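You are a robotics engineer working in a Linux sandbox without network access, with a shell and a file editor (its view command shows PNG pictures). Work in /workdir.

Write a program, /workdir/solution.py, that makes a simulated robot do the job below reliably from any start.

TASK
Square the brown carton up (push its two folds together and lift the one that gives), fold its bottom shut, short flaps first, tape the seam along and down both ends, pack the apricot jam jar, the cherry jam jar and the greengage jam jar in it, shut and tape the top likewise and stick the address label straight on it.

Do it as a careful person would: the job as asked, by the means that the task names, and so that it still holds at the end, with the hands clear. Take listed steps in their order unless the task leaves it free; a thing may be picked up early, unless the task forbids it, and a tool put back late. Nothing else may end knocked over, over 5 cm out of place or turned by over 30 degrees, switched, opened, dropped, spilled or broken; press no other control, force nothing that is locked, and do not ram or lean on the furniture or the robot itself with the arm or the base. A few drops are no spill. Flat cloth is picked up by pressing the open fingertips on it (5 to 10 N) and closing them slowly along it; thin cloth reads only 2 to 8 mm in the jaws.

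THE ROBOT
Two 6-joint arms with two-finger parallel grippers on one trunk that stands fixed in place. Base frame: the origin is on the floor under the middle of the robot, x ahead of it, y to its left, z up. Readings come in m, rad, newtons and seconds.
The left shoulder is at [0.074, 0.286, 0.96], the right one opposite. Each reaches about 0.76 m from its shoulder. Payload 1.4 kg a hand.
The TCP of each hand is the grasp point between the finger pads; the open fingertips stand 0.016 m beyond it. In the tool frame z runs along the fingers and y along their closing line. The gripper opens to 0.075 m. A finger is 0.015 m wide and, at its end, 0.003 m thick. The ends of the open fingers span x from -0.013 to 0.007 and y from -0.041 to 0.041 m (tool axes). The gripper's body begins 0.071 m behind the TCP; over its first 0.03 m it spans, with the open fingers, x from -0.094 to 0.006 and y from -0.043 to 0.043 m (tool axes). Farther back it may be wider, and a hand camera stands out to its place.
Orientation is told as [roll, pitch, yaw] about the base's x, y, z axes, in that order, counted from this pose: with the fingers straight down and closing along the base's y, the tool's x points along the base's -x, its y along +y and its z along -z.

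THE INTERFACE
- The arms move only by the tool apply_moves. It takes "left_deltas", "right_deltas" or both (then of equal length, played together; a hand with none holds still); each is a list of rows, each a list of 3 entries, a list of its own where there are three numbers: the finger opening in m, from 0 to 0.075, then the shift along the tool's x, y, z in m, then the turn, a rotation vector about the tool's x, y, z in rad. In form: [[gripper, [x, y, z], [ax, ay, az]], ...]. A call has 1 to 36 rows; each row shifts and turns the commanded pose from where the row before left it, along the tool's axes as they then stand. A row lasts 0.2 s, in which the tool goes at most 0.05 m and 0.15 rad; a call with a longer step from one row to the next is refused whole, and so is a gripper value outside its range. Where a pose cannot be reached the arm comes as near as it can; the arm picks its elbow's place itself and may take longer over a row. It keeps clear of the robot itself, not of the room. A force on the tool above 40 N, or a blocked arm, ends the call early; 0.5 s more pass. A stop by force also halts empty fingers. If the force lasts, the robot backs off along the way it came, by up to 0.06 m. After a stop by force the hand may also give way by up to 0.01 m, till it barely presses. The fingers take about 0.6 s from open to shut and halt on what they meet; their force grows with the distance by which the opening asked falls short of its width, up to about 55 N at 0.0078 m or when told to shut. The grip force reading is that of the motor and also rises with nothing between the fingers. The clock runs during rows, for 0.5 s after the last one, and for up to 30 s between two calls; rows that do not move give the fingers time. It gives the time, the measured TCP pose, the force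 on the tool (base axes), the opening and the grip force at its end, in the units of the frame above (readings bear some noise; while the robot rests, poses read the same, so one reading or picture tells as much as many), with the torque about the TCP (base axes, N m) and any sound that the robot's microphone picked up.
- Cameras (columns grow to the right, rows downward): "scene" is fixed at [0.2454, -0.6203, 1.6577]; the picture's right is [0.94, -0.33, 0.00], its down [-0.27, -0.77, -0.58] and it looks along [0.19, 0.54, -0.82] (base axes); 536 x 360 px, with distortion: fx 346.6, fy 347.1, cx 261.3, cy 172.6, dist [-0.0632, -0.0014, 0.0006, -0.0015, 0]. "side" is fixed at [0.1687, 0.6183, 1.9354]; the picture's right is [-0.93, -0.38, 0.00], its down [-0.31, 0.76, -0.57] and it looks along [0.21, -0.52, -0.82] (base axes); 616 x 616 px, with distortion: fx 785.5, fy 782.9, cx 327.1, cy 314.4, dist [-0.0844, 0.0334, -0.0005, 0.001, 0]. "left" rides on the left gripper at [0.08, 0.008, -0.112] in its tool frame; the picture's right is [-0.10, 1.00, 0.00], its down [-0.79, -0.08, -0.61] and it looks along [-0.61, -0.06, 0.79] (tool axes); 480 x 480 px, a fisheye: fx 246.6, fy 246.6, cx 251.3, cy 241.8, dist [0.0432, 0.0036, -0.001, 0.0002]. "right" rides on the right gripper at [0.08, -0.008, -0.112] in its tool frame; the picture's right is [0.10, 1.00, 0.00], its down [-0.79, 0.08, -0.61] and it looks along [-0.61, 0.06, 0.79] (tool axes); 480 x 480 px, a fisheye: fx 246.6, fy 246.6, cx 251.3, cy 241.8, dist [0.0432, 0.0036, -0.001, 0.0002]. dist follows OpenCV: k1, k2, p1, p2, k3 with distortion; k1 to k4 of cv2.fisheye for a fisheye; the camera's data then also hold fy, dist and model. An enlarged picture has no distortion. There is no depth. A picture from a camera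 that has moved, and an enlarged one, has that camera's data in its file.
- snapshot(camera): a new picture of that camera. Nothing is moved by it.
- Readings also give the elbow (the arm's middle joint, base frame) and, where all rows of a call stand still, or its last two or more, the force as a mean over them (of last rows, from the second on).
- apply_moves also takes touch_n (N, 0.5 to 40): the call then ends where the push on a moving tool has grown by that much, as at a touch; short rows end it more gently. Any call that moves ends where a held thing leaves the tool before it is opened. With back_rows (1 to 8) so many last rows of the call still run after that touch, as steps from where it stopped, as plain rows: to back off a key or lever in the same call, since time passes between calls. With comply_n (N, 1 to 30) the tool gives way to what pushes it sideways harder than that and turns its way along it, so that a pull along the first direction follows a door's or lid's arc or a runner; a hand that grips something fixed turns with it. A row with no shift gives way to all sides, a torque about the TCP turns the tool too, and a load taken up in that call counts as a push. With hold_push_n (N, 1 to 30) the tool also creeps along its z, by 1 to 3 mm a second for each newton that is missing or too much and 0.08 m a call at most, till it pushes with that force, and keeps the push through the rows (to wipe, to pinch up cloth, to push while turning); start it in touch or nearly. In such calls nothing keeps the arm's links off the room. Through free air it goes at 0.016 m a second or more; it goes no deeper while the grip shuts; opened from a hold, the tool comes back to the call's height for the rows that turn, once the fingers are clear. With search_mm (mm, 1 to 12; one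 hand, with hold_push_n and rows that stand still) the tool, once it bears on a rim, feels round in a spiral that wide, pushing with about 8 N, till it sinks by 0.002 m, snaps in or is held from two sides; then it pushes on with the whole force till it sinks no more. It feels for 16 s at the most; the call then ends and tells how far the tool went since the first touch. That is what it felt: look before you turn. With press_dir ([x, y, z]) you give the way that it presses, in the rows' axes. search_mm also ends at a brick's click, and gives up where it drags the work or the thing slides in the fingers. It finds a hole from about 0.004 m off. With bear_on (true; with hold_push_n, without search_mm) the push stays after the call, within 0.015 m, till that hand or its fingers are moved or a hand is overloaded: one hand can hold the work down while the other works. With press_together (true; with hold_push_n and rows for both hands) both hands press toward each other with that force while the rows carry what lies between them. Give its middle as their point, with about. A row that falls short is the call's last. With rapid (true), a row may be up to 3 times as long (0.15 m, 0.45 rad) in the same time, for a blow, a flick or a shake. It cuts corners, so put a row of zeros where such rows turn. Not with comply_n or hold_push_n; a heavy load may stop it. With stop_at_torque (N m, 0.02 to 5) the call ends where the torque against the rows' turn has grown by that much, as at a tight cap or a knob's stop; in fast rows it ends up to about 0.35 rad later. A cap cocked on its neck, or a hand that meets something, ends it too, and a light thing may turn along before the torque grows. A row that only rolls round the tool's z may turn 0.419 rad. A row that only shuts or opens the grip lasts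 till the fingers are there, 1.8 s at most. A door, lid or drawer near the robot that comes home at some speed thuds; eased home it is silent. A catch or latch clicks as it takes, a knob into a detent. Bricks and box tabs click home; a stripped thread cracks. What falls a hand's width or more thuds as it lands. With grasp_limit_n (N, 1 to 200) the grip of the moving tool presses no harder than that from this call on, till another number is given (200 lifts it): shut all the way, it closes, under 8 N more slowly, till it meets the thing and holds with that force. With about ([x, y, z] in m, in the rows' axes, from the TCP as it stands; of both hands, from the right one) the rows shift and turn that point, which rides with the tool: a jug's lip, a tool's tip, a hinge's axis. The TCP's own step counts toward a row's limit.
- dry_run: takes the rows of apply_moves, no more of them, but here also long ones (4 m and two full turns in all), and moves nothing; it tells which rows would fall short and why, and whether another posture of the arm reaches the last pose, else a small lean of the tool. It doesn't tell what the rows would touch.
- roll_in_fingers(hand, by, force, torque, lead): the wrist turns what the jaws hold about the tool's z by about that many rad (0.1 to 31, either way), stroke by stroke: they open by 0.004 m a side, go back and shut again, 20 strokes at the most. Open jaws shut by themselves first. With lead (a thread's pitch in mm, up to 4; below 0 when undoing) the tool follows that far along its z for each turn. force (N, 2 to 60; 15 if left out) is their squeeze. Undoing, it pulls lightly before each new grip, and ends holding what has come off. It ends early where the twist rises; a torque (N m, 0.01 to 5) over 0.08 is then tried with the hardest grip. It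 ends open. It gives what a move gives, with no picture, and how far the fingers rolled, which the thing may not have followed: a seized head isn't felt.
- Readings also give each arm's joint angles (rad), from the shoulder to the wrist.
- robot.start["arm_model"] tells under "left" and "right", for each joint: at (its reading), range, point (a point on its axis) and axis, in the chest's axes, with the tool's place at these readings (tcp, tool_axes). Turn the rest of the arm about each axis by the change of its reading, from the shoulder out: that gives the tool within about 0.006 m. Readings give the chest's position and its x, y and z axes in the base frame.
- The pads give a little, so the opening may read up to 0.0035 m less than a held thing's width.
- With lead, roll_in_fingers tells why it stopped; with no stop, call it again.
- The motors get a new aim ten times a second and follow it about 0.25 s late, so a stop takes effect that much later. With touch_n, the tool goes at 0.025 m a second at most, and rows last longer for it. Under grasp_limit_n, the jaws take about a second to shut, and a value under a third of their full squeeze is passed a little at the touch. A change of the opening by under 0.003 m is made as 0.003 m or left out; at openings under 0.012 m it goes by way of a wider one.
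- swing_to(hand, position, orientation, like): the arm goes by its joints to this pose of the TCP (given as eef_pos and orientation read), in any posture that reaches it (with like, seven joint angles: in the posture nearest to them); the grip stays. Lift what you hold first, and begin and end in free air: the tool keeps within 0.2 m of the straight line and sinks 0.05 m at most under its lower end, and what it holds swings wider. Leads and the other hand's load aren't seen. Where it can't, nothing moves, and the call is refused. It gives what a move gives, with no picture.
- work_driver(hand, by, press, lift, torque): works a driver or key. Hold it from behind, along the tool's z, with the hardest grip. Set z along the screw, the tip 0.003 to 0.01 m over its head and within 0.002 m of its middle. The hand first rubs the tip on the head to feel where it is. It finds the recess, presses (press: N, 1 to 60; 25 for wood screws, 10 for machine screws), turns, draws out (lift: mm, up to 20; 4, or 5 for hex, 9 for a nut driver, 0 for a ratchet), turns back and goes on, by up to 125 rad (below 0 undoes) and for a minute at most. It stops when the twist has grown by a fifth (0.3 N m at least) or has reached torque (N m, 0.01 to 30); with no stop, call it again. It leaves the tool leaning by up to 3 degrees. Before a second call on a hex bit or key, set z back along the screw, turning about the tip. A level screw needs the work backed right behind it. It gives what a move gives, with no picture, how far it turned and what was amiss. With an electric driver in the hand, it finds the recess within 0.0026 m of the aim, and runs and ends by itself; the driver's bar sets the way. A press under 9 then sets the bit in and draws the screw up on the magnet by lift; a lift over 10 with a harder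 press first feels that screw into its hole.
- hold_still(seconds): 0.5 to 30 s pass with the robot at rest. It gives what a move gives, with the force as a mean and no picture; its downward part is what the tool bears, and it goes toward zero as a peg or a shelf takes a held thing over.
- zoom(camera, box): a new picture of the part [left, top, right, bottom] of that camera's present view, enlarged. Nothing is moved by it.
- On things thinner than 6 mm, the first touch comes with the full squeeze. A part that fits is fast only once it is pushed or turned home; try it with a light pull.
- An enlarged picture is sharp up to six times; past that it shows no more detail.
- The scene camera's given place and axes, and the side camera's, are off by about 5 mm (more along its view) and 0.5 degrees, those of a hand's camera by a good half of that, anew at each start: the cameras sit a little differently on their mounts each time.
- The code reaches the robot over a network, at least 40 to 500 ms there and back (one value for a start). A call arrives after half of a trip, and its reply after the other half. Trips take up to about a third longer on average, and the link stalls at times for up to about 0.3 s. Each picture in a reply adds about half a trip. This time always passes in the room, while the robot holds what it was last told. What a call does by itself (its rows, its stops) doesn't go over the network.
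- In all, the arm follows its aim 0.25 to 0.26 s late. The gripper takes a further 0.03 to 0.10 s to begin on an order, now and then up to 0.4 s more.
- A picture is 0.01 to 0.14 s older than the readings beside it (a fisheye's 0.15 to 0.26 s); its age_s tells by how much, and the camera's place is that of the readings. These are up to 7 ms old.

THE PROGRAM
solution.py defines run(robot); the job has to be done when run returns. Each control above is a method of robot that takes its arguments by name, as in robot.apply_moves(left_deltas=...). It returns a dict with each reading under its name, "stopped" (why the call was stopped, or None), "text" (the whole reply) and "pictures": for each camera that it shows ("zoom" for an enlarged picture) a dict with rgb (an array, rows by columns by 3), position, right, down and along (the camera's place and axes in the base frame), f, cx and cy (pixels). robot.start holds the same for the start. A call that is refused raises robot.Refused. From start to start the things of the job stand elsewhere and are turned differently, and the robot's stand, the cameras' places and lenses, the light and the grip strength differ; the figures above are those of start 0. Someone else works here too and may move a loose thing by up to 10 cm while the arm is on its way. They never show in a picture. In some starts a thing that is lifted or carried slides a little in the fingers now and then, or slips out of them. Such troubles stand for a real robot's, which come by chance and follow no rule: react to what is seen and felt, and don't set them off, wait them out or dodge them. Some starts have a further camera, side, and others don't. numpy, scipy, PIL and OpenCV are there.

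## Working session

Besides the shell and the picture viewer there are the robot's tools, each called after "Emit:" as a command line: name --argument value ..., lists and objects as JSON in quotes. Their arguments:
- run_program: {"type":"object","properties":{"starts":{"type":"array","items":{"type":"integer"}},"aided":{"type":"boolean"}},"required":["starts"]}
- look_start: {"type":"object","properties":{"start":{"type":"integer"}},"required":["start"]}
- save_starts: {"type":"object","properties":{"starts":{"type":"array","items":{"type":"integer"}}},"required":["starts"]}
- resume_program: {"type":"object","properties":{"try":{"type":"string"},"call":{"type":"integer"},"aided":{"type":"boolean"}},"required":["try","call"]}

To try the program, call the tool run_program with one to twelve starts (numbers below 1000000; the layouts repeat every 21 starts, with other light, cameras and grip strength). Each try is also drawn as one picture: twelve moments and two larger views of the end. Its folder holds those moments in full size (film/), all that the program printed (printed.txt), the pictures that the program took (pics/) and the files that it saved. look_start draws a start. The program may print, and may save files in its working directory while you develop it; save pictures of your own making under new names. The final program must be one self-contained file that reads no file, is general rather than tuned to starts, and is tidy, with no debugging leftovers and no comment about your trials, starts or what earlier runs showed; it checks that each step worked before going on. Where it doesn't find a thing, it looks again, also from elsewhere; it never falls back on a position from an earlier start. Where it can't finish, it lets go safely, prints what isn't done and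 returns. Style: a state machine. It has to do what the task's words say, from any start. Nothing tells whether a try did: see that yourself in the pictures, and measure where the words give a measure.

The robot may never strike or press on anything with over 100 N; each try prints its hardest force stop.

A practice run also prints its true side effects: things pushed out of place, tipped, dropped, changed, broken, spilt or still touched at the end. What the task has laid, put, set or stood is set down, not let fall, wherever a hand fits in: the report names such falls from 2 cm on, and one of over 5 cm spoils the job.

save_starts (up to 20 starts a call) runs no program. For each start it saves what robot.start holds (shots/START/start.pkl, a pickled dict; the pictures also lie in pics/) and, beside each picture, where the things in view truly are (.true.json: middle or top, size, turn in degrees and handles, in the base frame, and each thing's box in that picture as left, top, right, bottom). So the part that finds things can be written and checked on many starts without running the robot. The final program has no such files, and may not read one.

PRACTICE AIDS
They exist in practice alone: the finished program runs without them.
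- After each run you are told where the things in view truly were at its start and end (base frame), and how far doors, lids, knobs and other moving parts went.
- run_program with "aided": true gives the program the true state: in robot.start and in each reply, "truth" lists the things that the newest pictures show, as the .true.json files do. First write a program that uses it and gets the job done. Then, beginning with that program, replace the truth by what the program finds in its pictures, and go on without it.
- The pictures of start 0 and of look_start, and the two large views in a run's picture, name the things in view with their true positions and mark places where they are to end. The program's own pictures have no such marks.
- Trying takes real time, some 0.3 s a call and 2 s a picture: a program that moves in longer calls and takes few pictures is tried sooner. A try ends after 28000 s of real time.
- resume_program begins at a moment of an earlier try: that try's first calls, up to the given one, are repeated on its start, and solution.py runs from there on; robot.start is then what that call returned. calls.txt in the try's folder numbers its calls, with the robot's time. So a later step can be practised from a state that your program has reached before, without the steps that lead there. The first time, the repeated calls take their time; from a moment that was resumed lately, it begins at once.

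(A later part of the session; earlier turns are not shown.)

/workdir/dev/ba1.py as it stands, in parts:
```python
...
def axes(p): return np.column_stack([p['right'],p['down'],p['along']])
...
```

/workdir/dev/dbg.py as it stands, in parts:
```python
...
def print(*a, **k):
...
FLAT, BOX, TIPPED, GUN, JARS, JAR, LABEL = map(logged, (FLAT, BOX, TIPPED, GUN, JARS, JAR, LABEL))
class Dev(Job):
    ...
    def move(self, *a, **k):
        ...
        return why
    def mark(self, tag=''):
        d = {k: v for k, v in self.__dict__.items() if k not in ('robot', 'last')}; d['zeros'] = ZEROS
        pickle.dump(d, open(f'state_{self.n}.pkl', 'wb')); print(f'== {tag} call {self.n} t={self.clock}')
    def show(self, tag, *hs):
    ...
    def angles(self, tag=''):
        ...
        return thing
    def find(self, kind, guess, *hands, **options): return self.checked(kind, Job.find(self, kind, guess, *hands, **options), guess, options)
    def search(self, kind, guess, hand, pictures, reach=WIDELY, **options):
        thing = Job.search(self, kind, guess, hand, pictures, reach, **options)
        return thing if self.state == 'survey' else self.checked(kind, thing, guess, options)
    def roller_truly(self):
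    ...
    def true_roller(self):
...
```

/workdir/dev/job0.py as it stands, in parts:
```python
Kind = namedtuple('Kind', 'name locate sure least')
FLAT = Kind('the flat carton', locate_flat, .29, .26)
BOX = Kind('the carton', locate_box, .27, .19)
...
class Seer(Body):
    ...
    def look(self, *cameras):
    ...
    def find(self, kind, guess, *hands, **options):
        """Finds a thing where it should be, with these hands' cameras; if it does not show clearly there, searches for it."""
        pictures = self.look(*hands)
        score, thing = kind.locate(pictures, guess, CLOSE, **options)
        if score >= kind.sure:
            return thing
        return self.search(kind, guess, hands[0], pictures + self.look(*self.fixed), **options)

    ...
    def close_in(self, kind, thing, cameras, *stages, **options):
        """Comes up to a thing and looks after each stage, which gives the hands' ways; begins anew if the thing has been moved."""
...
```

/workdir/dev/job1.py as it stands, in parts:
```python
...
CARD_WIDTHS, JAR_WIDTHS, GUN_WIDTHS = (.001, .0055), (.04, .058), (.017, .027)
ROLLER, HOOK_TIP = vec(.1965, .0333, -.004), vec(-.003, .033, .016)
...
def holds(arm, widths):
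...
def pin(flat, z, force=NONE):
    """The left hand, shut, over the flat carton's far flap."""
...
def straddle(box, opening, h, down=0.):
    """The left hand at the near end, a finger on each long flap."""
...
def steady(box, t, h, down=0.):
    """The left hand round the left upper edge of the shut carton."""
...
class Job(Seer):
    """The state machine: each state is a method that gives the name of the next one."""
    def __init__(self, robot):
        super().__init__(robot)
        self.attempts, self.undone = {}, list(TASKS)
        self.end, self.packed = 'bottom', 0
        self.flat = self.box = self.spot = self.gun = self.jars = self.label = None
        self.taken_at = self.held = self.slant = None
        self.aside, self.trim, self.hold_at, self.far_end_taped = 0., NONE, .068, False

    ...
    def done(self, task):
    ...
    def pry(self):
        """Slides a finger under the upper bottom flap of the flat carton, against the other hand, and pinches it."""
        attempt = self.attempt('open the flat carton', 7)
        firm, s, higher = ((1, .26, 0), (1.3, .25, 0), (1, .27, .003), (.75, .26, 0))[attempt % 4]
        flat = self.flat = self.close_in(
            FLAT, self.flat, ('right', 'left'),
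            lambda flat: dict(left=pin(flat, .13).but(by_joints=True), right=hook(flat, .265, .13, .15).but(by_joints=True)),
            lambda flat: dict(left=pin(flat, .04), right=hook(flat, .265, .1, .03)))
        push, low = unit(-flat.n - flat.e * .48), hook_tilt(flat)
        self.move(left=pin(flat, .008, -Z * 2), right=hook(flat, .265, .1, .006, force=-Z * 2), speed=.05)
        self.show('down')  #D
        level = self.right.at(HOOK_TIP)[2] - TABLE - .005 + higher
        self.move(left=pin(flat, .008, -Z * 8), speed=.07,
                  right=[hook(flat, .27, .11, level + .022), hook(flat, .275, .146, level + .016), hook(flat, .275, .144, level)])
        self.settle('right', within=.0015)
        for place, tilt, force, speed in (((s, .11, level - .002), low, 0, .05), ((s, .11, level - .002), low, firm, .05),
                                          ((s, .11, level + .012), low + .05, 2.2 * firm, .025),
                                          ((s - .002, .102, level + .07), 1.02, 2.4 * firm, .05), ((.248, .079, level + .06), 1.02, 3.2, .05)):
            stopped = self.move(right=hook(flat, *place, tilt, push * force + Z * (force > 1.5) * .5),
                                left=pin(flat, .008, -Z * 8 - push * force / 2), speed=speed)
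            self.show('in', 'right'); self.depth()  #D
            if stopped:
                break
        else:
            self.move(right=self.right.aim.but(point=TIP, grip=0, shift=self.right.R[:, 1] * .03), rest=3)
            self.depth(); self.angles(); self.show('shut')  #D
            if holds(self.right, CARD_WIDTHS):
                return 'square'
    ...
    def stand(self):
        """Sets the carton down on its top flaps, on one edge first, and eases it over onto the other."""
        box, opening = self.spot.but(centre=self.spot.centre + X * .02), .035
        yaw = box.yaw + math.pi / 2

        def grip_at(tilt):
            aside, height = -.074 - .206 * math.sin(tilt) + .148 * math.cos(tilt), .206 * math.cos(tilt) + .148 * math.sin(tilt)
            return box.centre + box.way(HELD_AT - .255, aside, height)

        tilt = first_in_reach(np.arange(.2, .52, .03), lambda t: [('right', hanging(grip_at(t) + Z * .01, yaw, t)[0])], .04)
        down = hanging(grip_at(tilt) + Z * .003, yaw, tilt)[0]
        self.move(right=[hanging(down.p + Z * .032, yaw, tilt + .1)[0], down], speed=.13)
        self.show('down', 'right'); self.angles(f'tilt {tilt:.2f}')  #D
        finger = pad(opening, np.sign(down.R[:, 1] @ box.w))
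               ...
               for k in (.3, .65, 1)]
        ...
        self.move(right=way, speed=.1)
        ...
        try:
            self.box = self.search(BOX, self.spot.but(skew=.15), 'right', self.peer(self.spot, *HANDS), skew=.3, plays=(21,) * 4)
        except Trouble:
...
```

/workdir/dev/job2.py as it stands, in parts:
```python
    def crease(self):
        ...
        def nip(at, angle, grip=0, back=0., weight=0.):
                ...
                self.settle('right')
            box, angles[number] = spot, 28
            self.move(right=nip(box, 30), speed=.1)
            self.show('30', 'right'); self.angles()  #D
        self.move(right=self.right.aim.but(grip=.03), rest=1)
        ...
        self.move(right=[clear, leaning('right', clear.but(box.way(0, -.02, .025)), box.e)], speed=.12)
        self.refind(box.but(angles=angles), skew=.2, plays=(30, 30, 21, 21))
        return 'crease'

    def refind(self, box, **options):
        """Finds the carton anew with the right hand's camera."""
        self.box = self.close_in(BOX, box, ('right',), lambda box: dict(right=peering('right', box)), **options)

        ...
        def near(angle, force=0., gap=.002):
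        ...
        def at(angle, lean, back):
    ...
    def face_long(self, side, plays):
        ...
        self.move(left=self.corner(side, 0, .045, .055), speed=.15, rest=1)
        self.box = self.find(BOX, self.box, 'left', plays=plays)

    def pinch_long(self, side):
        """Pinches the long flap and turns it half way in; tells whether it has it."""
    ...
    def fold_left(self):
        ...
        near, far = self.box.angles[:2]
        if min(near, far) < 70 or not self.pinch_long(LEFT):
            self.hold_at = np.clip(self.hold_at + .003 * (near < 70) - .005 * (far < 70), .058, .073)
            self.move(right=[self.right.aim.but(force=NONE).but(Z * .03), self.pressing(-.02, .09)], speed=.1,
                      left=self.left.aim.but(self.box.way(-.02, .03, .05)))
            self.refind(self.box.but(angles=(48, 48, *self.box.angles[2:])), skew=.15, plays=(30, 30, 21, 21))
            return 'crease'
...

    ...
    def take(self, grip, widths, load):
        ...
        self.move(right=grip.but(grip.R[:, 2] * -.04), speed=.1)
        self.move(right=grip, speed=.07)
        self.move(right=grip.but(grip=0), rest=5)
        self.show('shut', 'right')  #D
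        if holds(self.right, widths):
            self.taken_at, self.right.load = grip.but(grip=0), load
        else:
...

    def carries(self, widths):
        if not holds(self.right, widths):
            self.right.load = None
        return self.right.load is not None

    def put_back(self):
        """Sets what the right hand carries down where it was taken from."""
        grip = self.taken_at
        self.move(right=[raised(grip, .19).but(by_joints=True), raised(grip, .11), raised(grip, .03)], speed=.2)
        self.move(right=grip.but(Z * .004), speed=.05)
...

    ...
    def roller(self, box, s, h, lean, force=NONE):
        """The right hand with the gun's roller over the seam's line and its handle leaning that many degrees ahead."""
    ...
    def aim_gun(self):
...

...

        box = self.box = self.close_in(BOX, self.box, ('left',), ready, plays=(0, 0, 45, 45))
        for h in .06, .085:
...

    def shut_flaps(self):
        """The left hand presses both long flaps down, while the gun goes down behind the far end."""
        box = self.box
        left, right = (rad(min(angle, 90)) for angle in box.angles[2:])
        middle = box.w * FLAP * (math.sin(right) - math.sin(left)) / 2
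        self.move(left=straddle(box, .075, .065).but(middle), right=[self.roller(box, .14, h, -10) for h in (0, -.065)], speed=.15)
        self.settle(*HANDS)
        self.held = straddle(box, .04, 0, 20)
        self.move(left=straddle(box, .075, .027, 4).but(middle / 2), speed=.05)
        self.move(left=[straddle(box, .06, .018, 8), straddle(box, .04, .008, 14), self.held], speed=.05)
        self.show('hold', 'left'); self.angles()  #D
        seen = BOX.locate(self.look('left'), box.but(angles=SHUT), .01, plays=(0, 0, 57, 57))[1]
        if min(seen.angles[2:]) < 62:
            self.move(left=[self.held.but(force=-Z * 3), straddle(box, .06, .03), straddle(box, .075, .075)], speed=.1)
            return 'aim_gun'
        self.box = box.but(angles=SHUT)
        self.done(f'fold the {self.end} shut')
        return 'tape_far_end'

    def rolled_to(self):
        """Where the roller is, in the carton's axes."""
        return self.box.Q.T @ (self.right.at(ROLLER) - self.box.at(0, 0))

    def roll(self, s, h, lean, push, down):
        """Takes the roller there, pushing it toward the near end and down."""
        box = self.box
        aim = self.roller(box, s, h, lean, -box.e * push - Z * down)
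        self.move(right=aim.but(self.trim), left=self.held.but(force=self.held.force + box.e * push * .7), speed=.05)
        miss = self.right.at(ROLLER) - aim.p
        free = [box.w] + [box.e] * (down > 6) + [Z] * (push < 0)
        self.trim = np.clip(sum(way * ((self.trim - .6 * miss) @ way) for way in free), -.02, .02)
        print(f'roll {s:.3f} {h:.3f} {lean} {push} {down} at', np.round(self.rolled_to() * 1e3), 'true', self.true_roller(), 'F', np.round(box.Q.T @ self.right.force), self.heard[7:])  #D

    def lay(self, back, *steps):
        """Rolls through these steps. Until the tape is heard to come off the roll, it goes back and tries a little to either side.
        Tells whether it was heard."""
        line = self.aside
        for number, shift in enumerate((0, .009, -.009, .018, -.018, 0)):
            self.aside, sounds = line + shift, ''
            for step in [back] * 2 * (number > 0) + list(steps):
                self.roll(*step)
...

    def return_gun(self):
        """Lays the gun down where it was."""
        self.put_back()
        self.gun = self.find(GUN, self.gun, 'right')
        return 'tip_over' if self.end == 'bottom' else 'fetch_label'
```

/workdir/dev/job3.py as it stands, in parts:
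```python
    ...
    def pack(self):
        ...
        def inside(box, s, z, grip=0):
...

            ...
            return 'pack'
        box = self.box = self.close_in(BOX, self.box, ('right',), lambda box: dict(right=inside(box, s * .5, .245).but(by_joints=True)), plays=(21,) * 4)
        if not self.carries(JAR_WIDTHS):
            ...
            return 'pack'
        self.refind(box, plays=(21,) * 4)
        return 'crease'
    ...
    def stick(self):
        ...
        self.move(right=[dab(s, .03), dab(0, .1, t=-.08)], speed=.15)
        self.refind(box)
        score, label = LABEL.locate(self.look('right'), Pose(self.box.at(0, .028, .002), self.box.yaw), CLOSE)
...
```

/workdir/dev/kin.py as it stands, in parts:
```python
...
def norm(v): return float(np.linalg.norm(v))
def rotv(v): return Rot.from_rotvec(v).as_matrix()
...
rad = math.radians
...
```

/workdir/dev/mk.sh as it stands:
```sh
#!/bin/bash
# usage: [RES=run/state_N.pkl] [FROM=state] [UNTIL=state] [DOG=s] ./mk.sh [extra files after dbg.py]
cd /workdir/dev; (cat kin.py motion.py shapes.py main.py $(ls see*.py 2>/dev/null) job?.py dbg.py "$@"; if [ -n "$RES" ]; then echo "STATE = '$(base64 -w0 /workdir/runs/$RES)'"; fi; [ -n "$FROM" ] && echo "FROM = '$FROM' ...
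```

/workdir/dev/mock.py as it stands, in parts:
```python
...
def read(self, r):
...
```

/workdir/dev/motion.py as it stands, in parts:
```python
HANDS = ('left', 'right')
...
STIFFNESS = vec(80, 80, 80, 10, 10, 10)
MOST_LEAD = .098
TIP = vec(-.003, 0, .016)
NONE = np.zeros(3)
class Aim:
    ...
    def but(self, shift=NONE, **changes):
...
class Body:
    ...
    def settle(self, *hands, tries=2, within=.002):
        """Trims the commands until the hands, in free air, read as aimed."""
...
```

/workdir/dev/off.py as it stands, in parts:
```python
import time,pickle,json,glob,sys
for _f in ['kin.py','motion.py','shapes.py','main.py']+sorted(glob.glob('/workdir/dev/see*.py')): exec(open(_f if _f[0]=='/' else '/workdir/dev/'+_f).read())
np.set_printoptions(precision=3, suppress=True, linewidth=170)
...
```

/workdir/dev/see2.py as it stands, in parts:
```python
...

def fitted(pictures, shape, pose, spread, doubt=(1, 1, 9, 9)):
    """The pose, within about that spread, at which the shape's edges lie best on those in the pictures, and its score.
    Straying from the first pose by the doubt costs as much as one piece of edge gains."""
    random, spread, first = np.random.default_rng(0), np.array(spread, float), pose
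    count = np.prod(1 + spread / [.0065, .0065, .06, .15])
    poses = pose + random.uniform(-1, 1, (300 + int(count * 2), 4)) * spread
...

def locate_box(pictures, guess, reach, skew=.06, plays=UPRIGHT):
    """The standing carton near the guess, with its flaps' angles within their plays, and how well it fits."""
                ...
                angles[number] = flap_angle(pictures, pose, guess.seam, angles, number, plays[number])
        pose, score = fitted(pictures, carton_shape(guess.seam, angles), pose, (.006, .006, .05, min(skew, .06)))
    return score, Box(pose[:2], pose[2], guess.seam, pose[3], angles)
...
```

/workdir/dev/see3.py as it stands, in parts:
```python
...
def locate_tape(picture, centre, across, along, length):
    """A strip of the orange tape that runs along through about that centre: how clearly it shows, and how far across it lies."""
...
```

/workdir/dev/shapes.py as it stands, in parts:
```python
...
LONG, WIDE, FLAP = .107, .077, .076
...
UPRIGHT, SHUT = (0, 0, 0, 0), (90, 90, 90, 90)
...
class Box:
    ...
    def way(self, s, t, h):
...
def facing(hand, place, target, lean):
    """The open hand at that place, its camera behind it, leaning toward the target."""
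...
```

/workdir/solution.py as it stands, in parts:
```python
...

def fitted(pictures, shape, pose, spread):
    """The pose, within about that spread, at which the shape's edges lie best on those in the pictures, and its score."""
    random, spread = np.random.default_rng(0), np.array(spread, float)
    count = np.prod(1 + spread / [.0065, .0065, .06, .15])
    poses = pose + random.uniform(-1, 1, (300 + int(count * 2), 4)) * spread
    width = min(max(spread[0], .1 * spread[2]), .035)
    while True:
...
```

View /tmp/m.png

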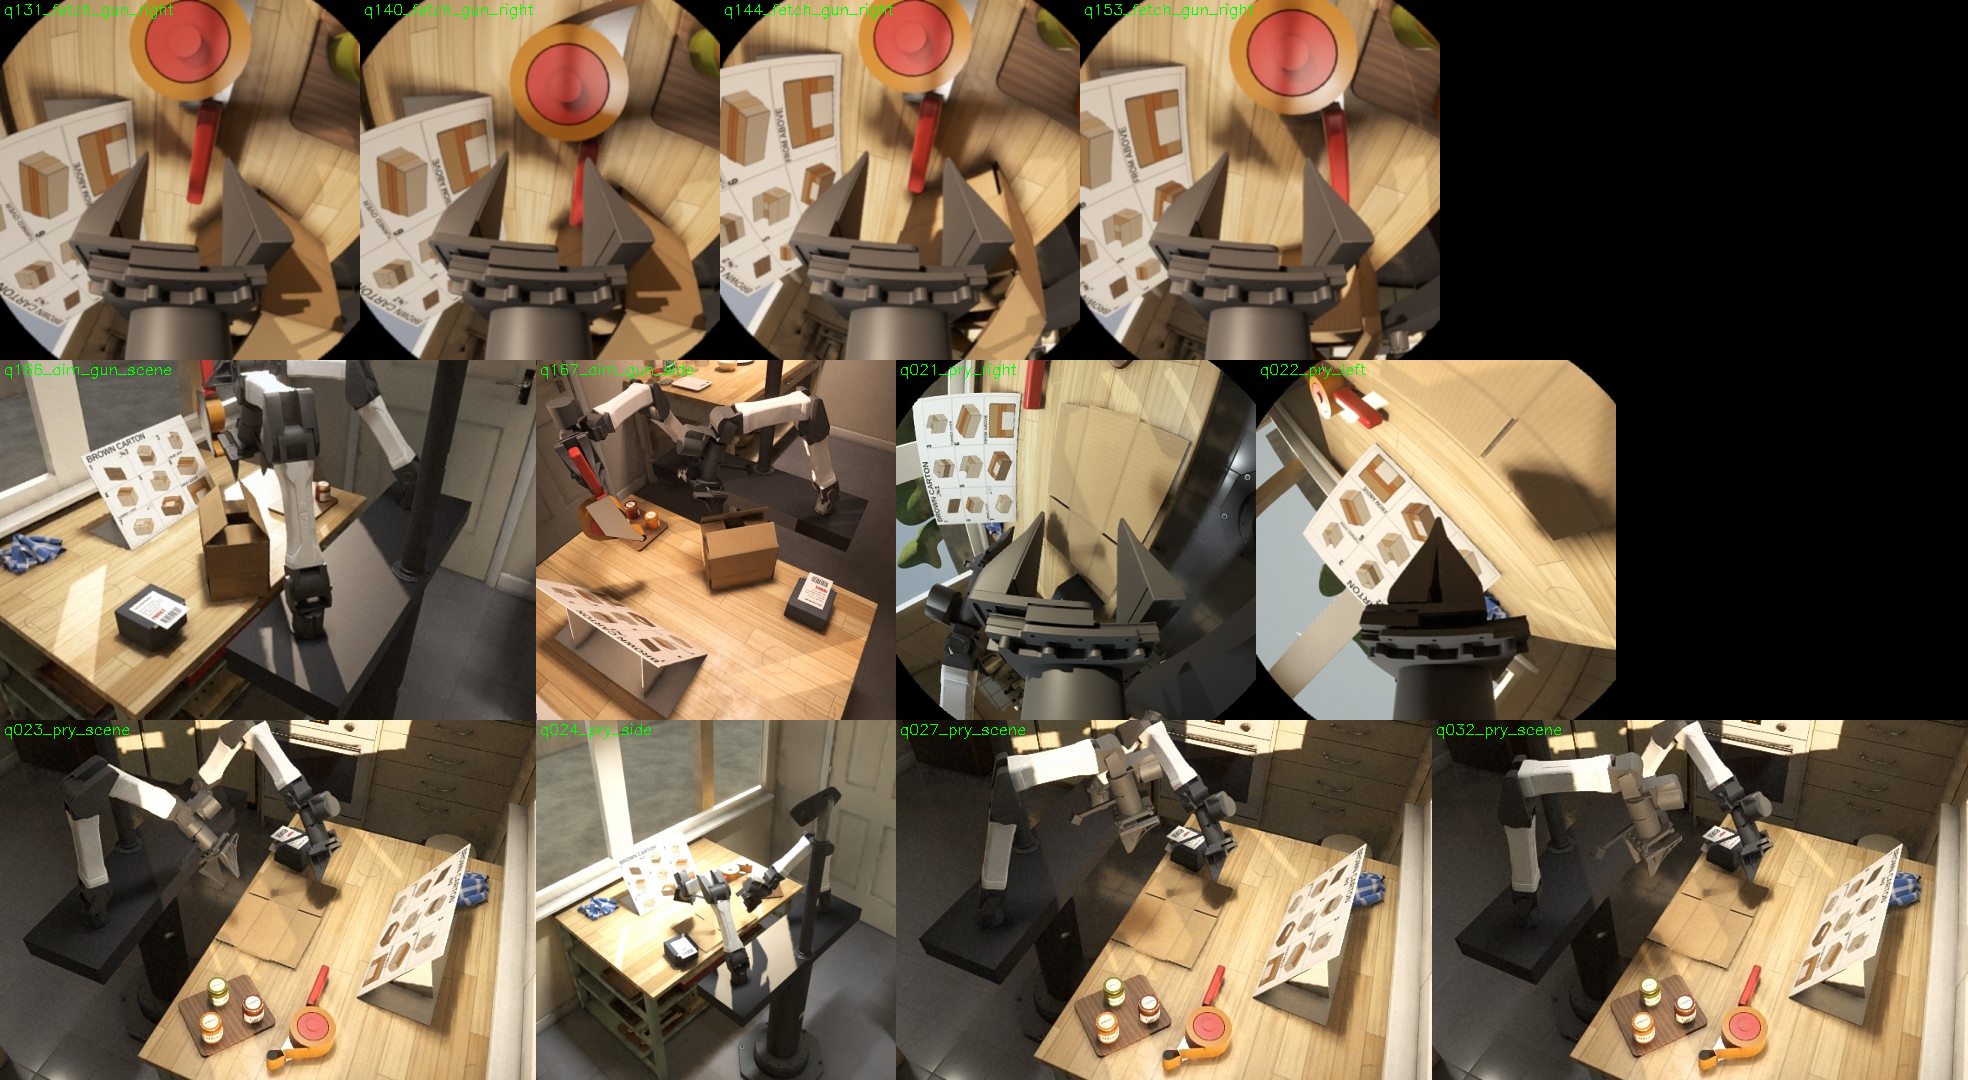

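```bash
cd /workdir/dev; python3 - <<'E'
def sub(f, pairs):
    s=open(f).read()
    for a,b in pairs:
        assert s.count(a)==1, (f, s.count(a), a[:70])
        s=s.replace(a,b)
    open(f,'w').write(s)
sub('see2.py', [
('''def fitted(pictures, shape, pose, spread, doubt=(1, 1, 9, 9)):
    """The pose, within about that spread, at which the shape's edges lie best on those in the pictures, and its score.
    Straying from the first pose by the doubt costs as much as one piece of edge gains."""
    random, spread, first = np.random.default_rng(0), np.array(spread, float), pose
''','''def fitted(pictures, shape, pose, spread):
    """The pose, within about that spread, at which the shape's edges lie best on those in the pictures, and its score.
    Of poses that fit alike, the one nearer to the first wins."""
    random, spread, first = np.random.default_rng(0), np.array(spread, float), pose
    doubt = spread * [.4, .4, .14, .35] + 1e-6
'''),
('def locate_box(pictures, guess, reach, skew=.06, plays=UPRIGHT):','def locate_box(pictures, guess, reach, skew=.05, plays=UPRIGHT):'),
('(.006, .006, .05, min(skew, .06)))','(.008, .008, .08, .03))'),
])
sub('motion.py', [('MOST_LEAD = .098','MOST_LEAD = .091')])
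sub('job0.py', [
("locate_flat, .29, .26)","locate_flat, .29, .18)"),
('''    def find(self, kind, guess, *hands, **options):
        """Finds a thing where it should be, with these hands' cameras; if it does not show clearly there, searches for it."""
        pictures = self.look(*hands)
''','''    def find(self, kind, guess, *cameras, **options):
        """Finds a thing where it should be, with these cameras, the first of them a hand's; if it does not show clearly there, searches."""
        pictures = self.look(*cameras)
'''),
("return self.search(kind, guess, hands[0], pictures + self.look(*self.fixed), **options)",
 "pictures += self.look(*(camera for camera in self.fixed if camera not in cameras))\n        return self.search(kind, guess, cameras[0], pictures, **options)"),
])
sub('job1.py', [
("((1, .26, 0), (1.3, .25, 0), (1, .27, .003), (.75, .26, 0))[attempt % 4]","((1, .26, 0), (1.2, .25, .003), (1, .265, -.002), (.8, .255, .005))[attempt % 4]"),
("self.move(left=pin(flat, .008, -Z * 8), speed=.07,","self.move(left=pin(flat, .008, -Z * 6 - push), speed=.07,"),
('''push * force + Z * (force > 1.5) * .5),
                                left=pin(flat, .008, -Z * 8 - push * force / 2), speed=speed)''','''push * force + Z * (force > 1.5) * .5), speed=speed)'''),
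(", skew=.3, plays=(21,) * 4)",", skew=.3)"),
("self.aside, self.trim, self.hold_at, self.far_end_taped = 0., NONE, .068, False","self.aside, self.trim, self.hold_at = 0., NONE, .068"),
("self.taken_at = self.held = self.slant = None","self.taken_at = self.held = self.slant = self.level = None"),
])
s=open('job2.py').read()
a=s.index("    def shut_flaps(self):"); b=s.index("    def return_gun(self):")
s=s[:a]+'''    def shut_flaps(self):
        """The left hand presses both long flaps down, meeting them both at once, while the gun goes down behind the far end."""
        box = self.box
        left, right = (rad(min(angle, 80)) for angle in box.angles[2:])
        middle = box.w * np.clip(.038 * math.sin(right - left) / math.sin(right + left), -.012, .012)
        self.move(left=straddle(box, .075, .065).but(middle), right=[self.roller(box, .14, h, -10) for h in (0, -.065)], speed=.15)
        self.settle(*HANDS)
        self.move(left=[straddle(box, .075, h, down).but(middle) for h, down in ((.034, 1), (.025, 6), (.014, 14), (0, 20))], speed=.05)
        self.held = straddle(box, .054, 0, 20).but(middle / 2)
        self.move(left=self.held, rest=2)
        self.show('hold', 'left'); self.angles()  #D
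        self.box = box.but(angles=SHUT)
        return 'tape_far_end'

    def rolled_to(self):
        """Where the roller is, in the carton's axes."""
        return self.box.Q.T @ (self.right.at(ROLLER) - self.box.at(0, 0))

    def roll(self, s, h, lean, push, down):
        """Takes the roller there, pushing it toward the near end and down; tells whether it got near."""
        box = self.box
        aim = self.roller(box, s, h, lean, -box.e * push - Z * down)
        stopped = self.move(right=aim.but(self.trim), left=self.held.but(force=self.held.force + box.e * push * .7), speed=.05)
        miss = self.right.at(ROLLER) - aim.p
        free = [box.w] + [box.e] * (down > 6) + [Z] * (push < 0)
        self.trim = np.clip(sum(way * ((self.trim - .6 * miss) @ way) for way in free), -.02, .02)
        print(f'roll {s:.3f} {h:.3f} {lean} {push} {down} at', np.round(self.rolled_to() * 1e3), 'true', self.true_roller(), 'F', np.round(box.Q.T @ self.right.force), self.heard[7:])  #D
        return not stopped and norm(miss) < .036

    def lay(self, back, *steps):
        """Rolls through these steps. Until the tape is heard to come off the roll, it goes back and tries a little to either side.
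        Tells whether it was heard."""
        line = self.aside
        for number, shift in enumerate((0, .009, -.009, .018, -.018, 0)):
            self.aside, sounds = line + shift, ''
            for step in [back] * 2 * (number > 0) + list(steps):
                if not self.roll(*step):
                    return False
                sounds += self.heard
            if sounds.endswith('rip'):
                return True
        return False

    def tape_far_end(self):
        """Runs the gun up the far end and over its edge."""
        self.roll(.121, -.068, -10, 1, 0)
        if not self.lay((.121, -.066, -10, 1, 0), (.117, -.058, -10, 6, 0), (.117, -.04, -10, 7, 0), (.117, -.016, -10, 6, 0)):
            return 'back_off'
        wall = self.rolled_to()[0]
        for h in np.arange(-.006, .04, .006):
            self.roll(.117, h, -5, 3.2, 0)
            if self.rolled_to()[0] < wall - .011:
                self.roll(.102, h, 0, 2, 2)
                return 'tape_seam' if self.roll(.095, .012, 0, 0, 9) else 'back_off'
        return 'back_off'

    def tape_seam(self):
        """Runs the gun along the seam; half way, the left hand makes room and holds the carton from the side."""
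        box = self.box
        if not (self.lay((.09, .012, 0, 0, 2), (.078, .012, 0, 1.2, 9), (.055, .012, 0, 1.2, 9))
                and self.lay((.06, .012, 0, 0, 2), (.027, .012, 0, 1.2, 9))):
            return 'back_off'
        lifted = self.held.but(box.way(-.03, 0, .03), force=NONE)
        self.move(left=[self.held.but(force=-Z * 3), lifted, lifted.but(box.way(0, .07, .01), R=rotv(-box.e * .5) @ lifted.R),
                        steady(box, .07, .035), steady(box, .055, .015)], speed=.15)
        self.held = steady(box, .055, 0, 14)
        self.move(left=[steady(box, .055, 0, 3), self.held], speed=.06)
        self.show('steady', 'left'); self.angles()  #D
        if not (self.lay((.03, .012, 0, 0, 2), (-.015, .012, 16, 1.2, 9)) and self.lay((-.012, .012, 16, 0, 2), (-.05, .012, 36, 1.2, 9))
                and self.lay((-.05, .012, 36, 0, 2), (-.072, .012, 54, 1.2, 9), (-.09, .012, 54, 1.2, 7))):
            return 'back_off'
        self.done(f'fold the {self.end} shut')
        return 'tape_near_end'

    def tape_near_end(self):
        """Runs the gun over the near edge and down that end, and tips it until its blade cuts."""
        level = self.rolled_to()[2]
        for s in np.arange(-.102, -.15, -.007):
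            self.roll(s, level + .004, 54, 2, 3)
            if self.rolled_to()[2] < level - .012:
                break
        else:
            return 'back_off'
        self.roll(-.119, level - .03, 54, -2, 1.2)
        self.lay((-.121, level - .03, 54, -1, 1.2), (-.117, level - .034, 54, -5, 1.2), (-.117, level - .052, 54, -6, 1.2))
        self.roll(-.117, level - .066, 54, -6, 1.2)
        for lean in 42, 32, 22:
            self.roll(-.117, level - .066, lean, -2, 0)
            if 'snap' in self.heard:
                break
        box = self.box
        self.move(right=[self.roller(box, -.135, -.05, 28), self.roller(box, -.14, .04, 15), self.roller(box, -.1, .06, 0).but(-box.w * .05)],
                  left=[steady(box, .055, 0, 8), steady(box, .06, .02), steady(box, .09, .05).but(box.e * -.03)], speed=.12)
        print('left the carton', self.heard)  #D
        return 'check_tape'

    def back_off(self):
        """Takes both hands off the carton when the gun has left its track."""
        box, (s, _, h) = self.box, self.rolled_to()
        clear = self.right.aim.but(force=NONE, point=ROLLER).but(p=box.at(s + .02 * np.sign(s) * (h < 0), self.aside, h + .01))
        self.move(right=[clear, clear.but(Z * (.075 - h))], speed=.08)
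        self.move(left=[self.held.but(force=-Z * 3), self.held.but(Z * .06, force=NONE)], speed=.08)
        self.move(left=self.left.aim.but(box.way(-.02, .03, .02)), right=self.roller(box, .15, .085, -10))
        self.box = box.but(angles=(88, 88, 52, 52))
        return 'aim_gun'

    def check_tape(self):
        """Looks whether the tape has come along the seam to the near edge and down that end."""
        def apart(box):
            return dict(left=facing('left', box.at(-.1, 0, .14), box.centre, .6), right=self.roller(box, .16, .07, 0).but(-box.w * .08, by_joints=True))

        box = self.box = self.close_in(BOX, self.box, ('left',), apart)
        picture = self.picture('left')
        strips = (box.at(-.075, 0, .002), box.w, box.e, .05), (box.at(-LONG - .002, 0, -.028), box.w, Z, .016)
        print('tape', [np.round(locate_tape(picture, *strip), 3).tolist() for strip in strips])  #D
        if not self.carries(GUN_WIDTHS):
            return 'fetch_gun'
        if min(locate_tape(picture, *strip)[0] for strip in strips) < .08:
            return 'aim_gun'
        self.done('tape the ' + self.end)
        return 'return_gun'

'''+s[b:]
open('job2.py','w').write(s)
sub('job2.py', [
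('''            box, angles[number] = spot, 28
            self.move(right=nip(box, 30), speed=.1)
''','''            box, angles[number] = spot, 24 * holds(self.right, CARD_WIDTHS)
            self.move(right=nip(box, 30), speed=.1)
'''),
("self.refind(box.but(angles=angles), skew=.2, plays=(30, 30, 21, 21))","self.refind(box.but(angles=angles), skew=.12)"),
('''        """Finds the carton anew with the right hand's camera."""
        self.box = self.close_in(BOX, box, ('right',), lambda''','''        """Finds the carton anew with the right hand's camera and the fixed ones."""
        self.box = self.close_in(BOX, box, ('right', *self.fixed), lambda'''),
("self.box = self.find(BOX, self.box, 'left', plays=plays)","self.box = self.find(BOX, self.box.but(skew=0), 'left', *self.fixed, plays=plays)"),
("if min(near, far) < 70 or not self.pinch_long(LEFT):","if min(near, far) < 62 or not self.pinch_long(LEFT):"),
("self.hold_at + .003 * (near < 70) - .005 * (far < 70)","self.hold_at + .003 * (near < 85) - .004 * (far < 85)"),
("self.refind(self.box.but(angles=(48, 48, *self.box.angles[2:])), skew=.15, plays=(30, 30, 21, 21))","self.refind(self.box.but(angles=(48, 48, *self.box.angles[2:])), skew=.1)"),
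('''        self.move(right=grip, speed=.07)
        self.move(right=grip.but(grip=0), rest=5)''','''        self.move(right=grip, speed=.07)
        self.settle('right', tries=1, within=.004)
        self.move(right=grip.but(grip=0), rest=5)'''),
("self.taken_at, self.right.load = grip.but(grip=0), load","self.taken_at, self.right.load = self.taken_at or grip.but(grip=0), load"),
('''        """Sets what the right hand carries down where it was taken from."""
        grip = self.taken_at
''','''        """Sets what the right hand carries down where it was first taken from."""
        grip, self.taken_at = self.taken_at, None
'''),
("box = self.box = self.close_in(BOX, self.box, ('left',), ready, plays=(0, 0, 45, 45))","box = self.box = self.close_in(BOX, self.box.but(skew=0), ('left',), ready, plays=(0, 0, 45, 45))"),
("        self.gun = self.find(GUN, self.gun, 'right')\n","        self.gun = self.find(GUN, self.gun._replace(centre=self.right.aim.p), 'right')\n") if 0 else ("        return 'tip_over' if self.end","        return 'tip_over' if self.end"),
])
sub('job3.py', [
("lambda box: dict(right=inside(box, s * .5, .245).but(by_joints=True)), plays=(21,) * 4)","lambda box: dict(right=inside(box, s * .5, .245).but(by_joints=True)))"),
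("        self.right.load = None\n        self.move(right=inside(box, s, .05), speed=.04)","        self.right.load = self.taken_at = None\n        self.move(right=inside(box, s, .05), speed=.04)"),
("self.refind(box, plays=(21,) * 4)","self.refind(box)"),
])
sub('job1.py', [("self.taken_at = self.held = self.slant = self.level = None","self.taken_at = self.held = self.slant = None")])
sub('dbg.py', [("def find(self, kind, guess, *hands, **options)","def find(self, kind, guess, *hands, **options)")])
E
cat mock.py | head -80; cat mockall.sh dog.py
```

```text
"""Runs /workdir/solution.py on an ideal arm with a frozen world: catches python errors, unreachable poses, near collisions."""
import sys, os, pickle, json, glob, numpy as np, types, io, contextlib
starts = [int(a) for a in sys.argv[1:]] or [0]
os.makedirs('/tmp/mock', exist_ok=True); os.chdir('/tmp/mock')
m = types.ModuleType('solution'); sys.modules['solution'] = m
exec(compile(open('/workdir/solution.py').read(), 'solution.py', 'exec'), m.__dict__)
exec(open('/workdir/dev/col.py').read(), m.__dict__)
worst = {}; near = {}; seen = {}; COL = int(os.environ.get('COL', 1)); LIM = float(os.environ.get('LIM', .008))
m.MOCK = True
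if not os.environ.get('V'): m.print = lambda *a, **k: print(start, *a) if 'TROUBLE' in str(a[0]) or (str(a[0]) == 'END' and (a[4] or a[6])) else None
oc = m.Arm.command
def cmd(self, aim):
    mg = m.margin(self.hand, aim.tcp, aim.R)
    if mg < worst.get(self.hand, (9,))[0]: worst[self.hand] = (mg, np.round(m.ik(self.hand, aim.tcp, aim.R)[0], 2), np.round(aim.tcp, 3))
    r = oc(self, aim)
    b = m.BODY
    if COL and b is not None:
        S = {h: m.hand_spheres(h, a.aim.tcp, a.aim.R, a.aim.grip, a.load is not None and a.load[0] > 3) for h, a in b.arms.items()}
        (n1, P1, r1), (n2, P2, r2) = S['left'], S['right']
        D = np.linalg.norm(P1[:, None] - P2[None], axis=2) - r1[:, None] - r2[None]; i, j = np.unravel_index(D.argmin(), D.shape)
        note(('arms',), D[i, j] - .007, f'L{n1[i]}-R{n2[j]}(+7)')
        self.lead = r
        if all(hasattr(a, 'lead') for a in b.arms.values()): note(('GUARD',), m.arm_gap(b.left.lead, b.right.lead), '')
        note((self.hand, 'TRUNK'), m.trunk_gap(*r) - .012, '')
        if np.linalg.norm(r[0] - aim.tcp) > .088: note((self.hand, 'LEAD'), .088 - np.linalg.norm(r[0] - aim.tcp), '')
        n, P, rr = S[self.hand]
        keep = np.array([k != 'finger' for k in n])
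        for name, c, Q, half in b.world():
            d = m.box_dist(P, c, Q, half) - rr
            if name.startswith('~'): d = np.where(keep, d, 1)
            note((self.hand, name), d.min(), n[d.argmin()])
    return r
REP = {}
def report(key, value, text):
    old = REP.setdefault(key, [9, '', set()]); old[2].add(start)
    if value < old[0]: old[:2] = value, f'{text} (start {start})'
def note(k, d, what):
    if d < near.get(k, (9,))[0]: near[k] = (d, what)
m.Arm.command = cmd
om = m.Body.move
def move(self, *a, **k):
    worst.clear(); near.clear(); r = om(self, *a, **k); f = sys._getframe(1)
    while f.f_code.co_name in ('go', 'move', 'in_step', 'close_in', 'roll', 'lay', 'take'): f = f.f_back
    for h, w in worst.items():
        key = (f.f_lineno, h)
        if w[0] < .05 and w[0] < seen.get(key, 9) - .03: seen[key] = w[0]; report((f.f_code.co_name, key[0], 'MARGIN', h), w[0], f'{w[0]:.2f} {w[1]} {w[2]}')
    for h, w in near.items():
        key = (f.f_lineno, h)
        if w[0] < LIM and w[0] < seen.get(key, 9) - .004 and w[0] < seen.get((f.f_code.co_name, h), 9) - .002: seen[f.f_code.co_name, h] = seen[key] = w[0]; report((f.f_code.co_name, 0, *h), w[0], f'{w[1]} {w[0]*1e3:.0f}mm line {key[0]}')
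    return r
m.Body.move = move
oi = m.Arm.read
def read(self, r):
    oi(self, r)
    if hasattr(self, 'aim'):
        self.p, self.R, self.q, self.width = self.aim.tcp, self.aim.R, self.q_aim, self.aim.grip or getattr(m.BODY, 'mock_width', 0)
m.Arm.read = read
m.Dev.show = m.Dev.angles = m.Dev.jar_log = m.Dev.label_log = m.Dev.mark = lambda *a, **k: None
class R:
    class Refused(Exception): pass
    def rep(s, **k): return {**S, 'text': 'clock every row is in reach', 'clock': round(R.t, 1), **k}
    def apply_moves(s, **k):
        for h in m.HANDS:
            for g, d, w in k.get(h + '_deltas', []): assert np.linalg.norm(d) <= .05 and np.linalg.norm(w) <= .15 and 0 <= g <= .075
        R.t += .7 + .2 * max(len(k.get(h + '_deltas', [])) for h in m.HANDS); return s.rep()
    def hold_still(s, seconds): R.t += seconds; return s.rep()
    def zoom(s, camera, box): return s.rep(pictures={'zoom': S['pictures'][camera]})
    def snapshot(s, camera): return {'text': '', 'stopped': None, 'pictures': S['pictures']}
    def __getattr__(s, n): return lambda **k: s.rep()
for start in starts:
    S = pickle.load(open(f'/workdir/shots/{start}/start.pkl', 'rb')); T = {}
    for f in glob.glob(f'/workdir/shots/{start}/pics/*.true.json'):
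        for t in json.load(open(f))['things']: T[t['name']] = t
    S['truth'] = list(T.values()); R.start = S; R.t = 0; seen.clear(); m.BODY = None
    m.run(R())
print('sim time %.0f' % R.t, 'pictures', m.BODY.shots)
for k, v in REP.items(): print(*k, v[1], 'n=%d' % len(v[2]))
#!/bin/bash
cd /workdir/dev; (OMP_NUM_THREADS=1 timeout 500 python3 mock.py 0 1 2 3 4 5 6 7 8 9 > /tmp/ma.txt 2>&1 &  OMP_NUM_THREADS=1 timeout 500 python3 mock.py 10 11 12 13 14 15 16 17 18 19 > /tmp/mb.txt 2>&1; wait); cat /tmp/ma.txt /tmp/mb.txt | grep -v -e LEAD -e blade -e 'table roll' -e 'tape_seam 0 GUARD  -[12]mm' -e 'TRUNK  -\?[0-9]mm' -e 'finger [4-8]mm'


_run = run
def run(robot):
    import os, time, signal, threading, traceback
    def bark(*a):
        print('WATCHDOG', flush=True); traceback.print_stack(); raise SystemExit(1)
    try:
        signal.signal(signal.SIGALRM, bark); signal.alarm(DOGTIME)
    except Exception as e:
        print('no alarm', e)
    t = threading.Timer(DOGTIME + 30, lambda: os._exit(3)); t.daemon = True; t.start()
    t0 = time.time()
    import sys, types
    if __name__ not in sys.modules or not hasattr(sys.modules[__name__], "Arm"):
        m = sys.modules.get(Arm.__module__) or sys.modules.setdefault(Arm.__module__, types.ModuleType(Arm.__module__))
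        m.__dict__.update({k: v for k, v in globals().items() if isinstance(v, type) and v.__module__ == Arm.__module__})
    try:
        _run(robot)
    finally:
        t.cancel(); print('wall %.0f s' % (time.time() - t0))
```

```bash
cd /workdir/runs; for s in 1 3 5 8 13 14 17 19; do echo -n "$s: "; grep -E "tape gun .* 0.12|^spot" 093_start$s/log.txt | head -2 | sed -E 's/.*score//; s/\|.*//' | tr '\n' ' '; grep -m1 -A1 "^== fetch_gun" 093_start$s/log.txt | tail -1 | sed -E 's/.*score//; s/\|.*//' | tr '\n' ' '; grep -m1 "let go" 093_start$s/log.txt | sed -E 's/.*rbf=[0-9]+//' ; done; for s in 3 14 19; do grep -E "three jars .* 0.21|next jar r 0.025" 093_start$s/log.txt | cut -c1-120; done
```

```text
1:  0.68 (0.659 -0.188) yaw -90.0  spot [0.45   0.0327 0.74  ]  0.86 (0.668 -0.186) yaw -89.7   rw=89 [0.438, 0.022, 0.906] -31.0 tilt 90
3:  0.70 (0.603 -0.241) yaw -90.0  spot [ 0.45 -0.01  0.74]  0.76 (0.606 -0.243) yaw -91.9   rw=90 [0.426, -0.019, 0.906] -31.0 tilt 90
5:  0.74 (0.659 -0.139) yaw -90.0  spot [0.45   0.0517 0.74  ]  0.84 (0.662 -0.136) yaw -89.9   rtf=1 rw=88 [0.425, 0.081, 0.906] -23.0 tilt 90
8:  0.43 (0.612 -0.136) yaw -94.5  spot [0.45  0.055 0.74 ]  0.75 (0.609 -0.140) yaw -90.1   rtf=1 rw=90 [0.443, 0.046, 0.906] -31.0 tilt 90
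13:  0.66 (0.659 -0.283) yaw -90.0  spot [ 0.45 -0.01  0.74]  0.84 (0.667 -0.286) yaw -89.9   rtf=1 rw=88 [0.432, -0.008, 0.906] -23.0 tilt 90
14:  0.73 (0.603 -0.292) yaw -90.0  spot [ 0.45 -0.01  0.74]  0.74 (0.603 -0.295) yaw -92.0   rtf=1 rw=88 [0.439, -0.024, 0.906] -23.0 tilt 90
17:  0.60 (0.594 -0.194) yaw -90.0  spot [0.45   0.0243 0.74  ]  0.73 (0.599 -0.189) yaw -89.7   rw=91 [0.467, -0.01, 0.906] -29.0 tilt 90
19:  0.50 (0.600 -0.286) yaw -90.0  spot [ 0.45 -0.01  0.74]  0.77 (0.610 -0.289) yaw -94.1   rw=90 [0.442, -0.026, 0.906] -31.0 tilt 90
  see [19] three jars ssrr 0.21 score 0.54 (0.349 -0.297) hue 30 (0.351 -0.405) hue 21 (0.433 -0.349) hue 49 |  0.2s
  see [249] next jar r 0.025 score 0.48 (0.341 -0.292) hue 28 | err -5 5 0.0s
  see [251] next jar r 0.025 score 0.50 (0.344 -0.296) hue 30 | err -2 1 0.0s
  see [268] next jar r 0.025 score 0.62 (0.344 -0.407) hue 6 | err -4 0 0.0s
  see [272] next jar r 0.025 score 0.64 (0.345 -0.407) hue 1 | err -3 -0 0.0s
  see [290] next jar r 0.025 score 0.57 (0.427 -0.351) hue 53 | err -5 -1 0.0s
  see [294] next jar r 0.025 score 0.59 (0.429 -0.351) hue 57 | err -3 -1 0.0s
  see [19] three jars ssrr 0.21 score 0.66 (0.349 -0.367) hue 30 (0.369 -0.473) hue 18 (0.443 -0.403) hue 53 |  0.6s
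  see [310] next jar r 0.025 score 0.43 (0.340 -0.365) hue 28 | err -11 -1 0.0s
  see [314] next jar r 0.025 score 0.49 (0.343 -0.371) hue 29 | err -8 -7 0.0s
  see [332] next jar r 0.025 score 0.62 (0.363 -0.478) hue 4 | err -9 -6 0.0s
  see [336] next jar r 0.025 score 0.65 (0.364 -0.480) hue -3 | err -8 -8 0.0s
  see [354] next jar r 0.025 score 0.52 (0.439 -0.410) hue 56 | err -6 -8 0.0s
  see [358] next jar r 0.025 score 0.56 (0.439 -0.408) hue 60 | err -6 -6 0.0s
  see [19] three jars ssrr 0.21 score 0.49 (0.345 -0.367) hue 30 (0.337 -0.473) hue 18 (0.423 -0.425) hue 50 |  0.2s
  see [246] next jar r 0.025 score 0.45 (0.336 -0.364) hue 27 | err -10 5 0.0s
  see [250] next jar r 0.025 score 0.51 (0.338 -0.366) hue 28 | err -8 3 0.0s
  see [267] next jar r 0.025 score 0.66 (0.335 -0.479) hue -1 | err -8 0 0.0s
  see [271] next jar r 0.025 score 0.66 (0.336 -0.476) hue -5 | err -7 3 0.0s
  see [289] next jar r 0.025 score 0.62 (0.419 -0.429) hue 56 | err -8 1 0.0s
  see [293] next jar r 0.025 score 0.59 (0.420 -0.427) hue 57 | err -7 3 0.0s
```

```bash
cd /workdir/dev; python3 - <<'E'
s=open('dbg.py').read()
s=s.replace("    def mark(self, tag=''):","""    def rolled_to(self):
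        p = Job.rolled_to(self)
        if MOCK and self.state == 'tape_far_end' and p[2] > .015: p[0] -= .012
        if MOCK and self.state == 'tape_near_end' and p[0] < -.112: p[2] -= .02
        return p
    def mark(self, tag=''):""")
open('dbg.py','w').write(s)
E
DOG=2700 ./mk.sh; ./mockall.sh; grep LEAD /tmp/ma.txt | cut -c1-120
```

```text
ok
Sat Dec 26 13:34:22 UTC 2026
sim time 694 pictures 97
crease 0 right long-1 stick 3mm line 1196 (start 5) n=5
tape_near_end 0 arms Lupper-Rhandle(+7) 2mm line 1475 (start 8) n=2
pack 1617 MARGIN right 0.02 [0.68 1.29 0.45 1.39 1.25 1.18] [0.399 0.091 0.831] (start 8) n=2
pack 1619 MARGIN right 0.03 [0.68 1.29 0.48 1.37 1.25 1.18] [0.399 0.091 0.827] (start 8) n=2
park 885 MARGIN left 0.02 [0.38 0.17 1.45 1.52 1.56 0.37] [0.307 0.182 1.027] (start 8) n=1
fetch_gun 0 right ~carton body -2mm line 1365 (start 8) n=1
put_back 0 right ~carton body -2mm line 1353 (start 8) n=1
pack 1624 MARGIN right 0.05 [0.68 1.23 0.54 1.34 1.24 1.18] [0.399 0.092 0.84 ] (start 8) n=1
sim time 696 pictures 97
crease 0 right long-1 stick 3mm line 1196 (start 10) n=3
fetch_gun 0 right ~carton body 6mm line 1363 (start 10) n=1
tape_seam 0 GUARD  -0mm line 1454 (start 10) n=10
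put_back 0 right ~carton body 6mm line 1346 (start 10) n=1
fetch_label 0 left label feeder finger 2mm line 1651 (start 14) n=10
shut_flaps 0 left LEAD  -3mm line 1398 (start 2) n=10
tape_far_end 0 left LEAD  -3mm line 1436 (start 2) n=10
tape_seam 0 left LEAD  -3mm line 1450 (start 2) n=7
tape_near_end 0 left LEAD  -3mm line 1475 (start 9) n=7
```

```bash
cd /workdir/dev; sed -i 's/MOST_LEAD = .091/MOST_LEAD = .095/' motion.py; DOG=2700 ./mk.sh; grep -c blocked ../runs/092_start*/log.txt | tr '\n' ' '
```

```text
ok
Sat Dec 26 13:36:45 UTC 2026
../runs/092_start0/log.txt:0 ../runs/092_start1/log.txt:0 ../runs/092_start12/log.txt:0 ../runs/092_start17/log.txt:0 ../runs/092_start19/log.txt:0 ../runs/092_start3/log.txt:0 ../runs/092_start5/log.txt:0 ../runs/092_start8/log.txt:0 
```

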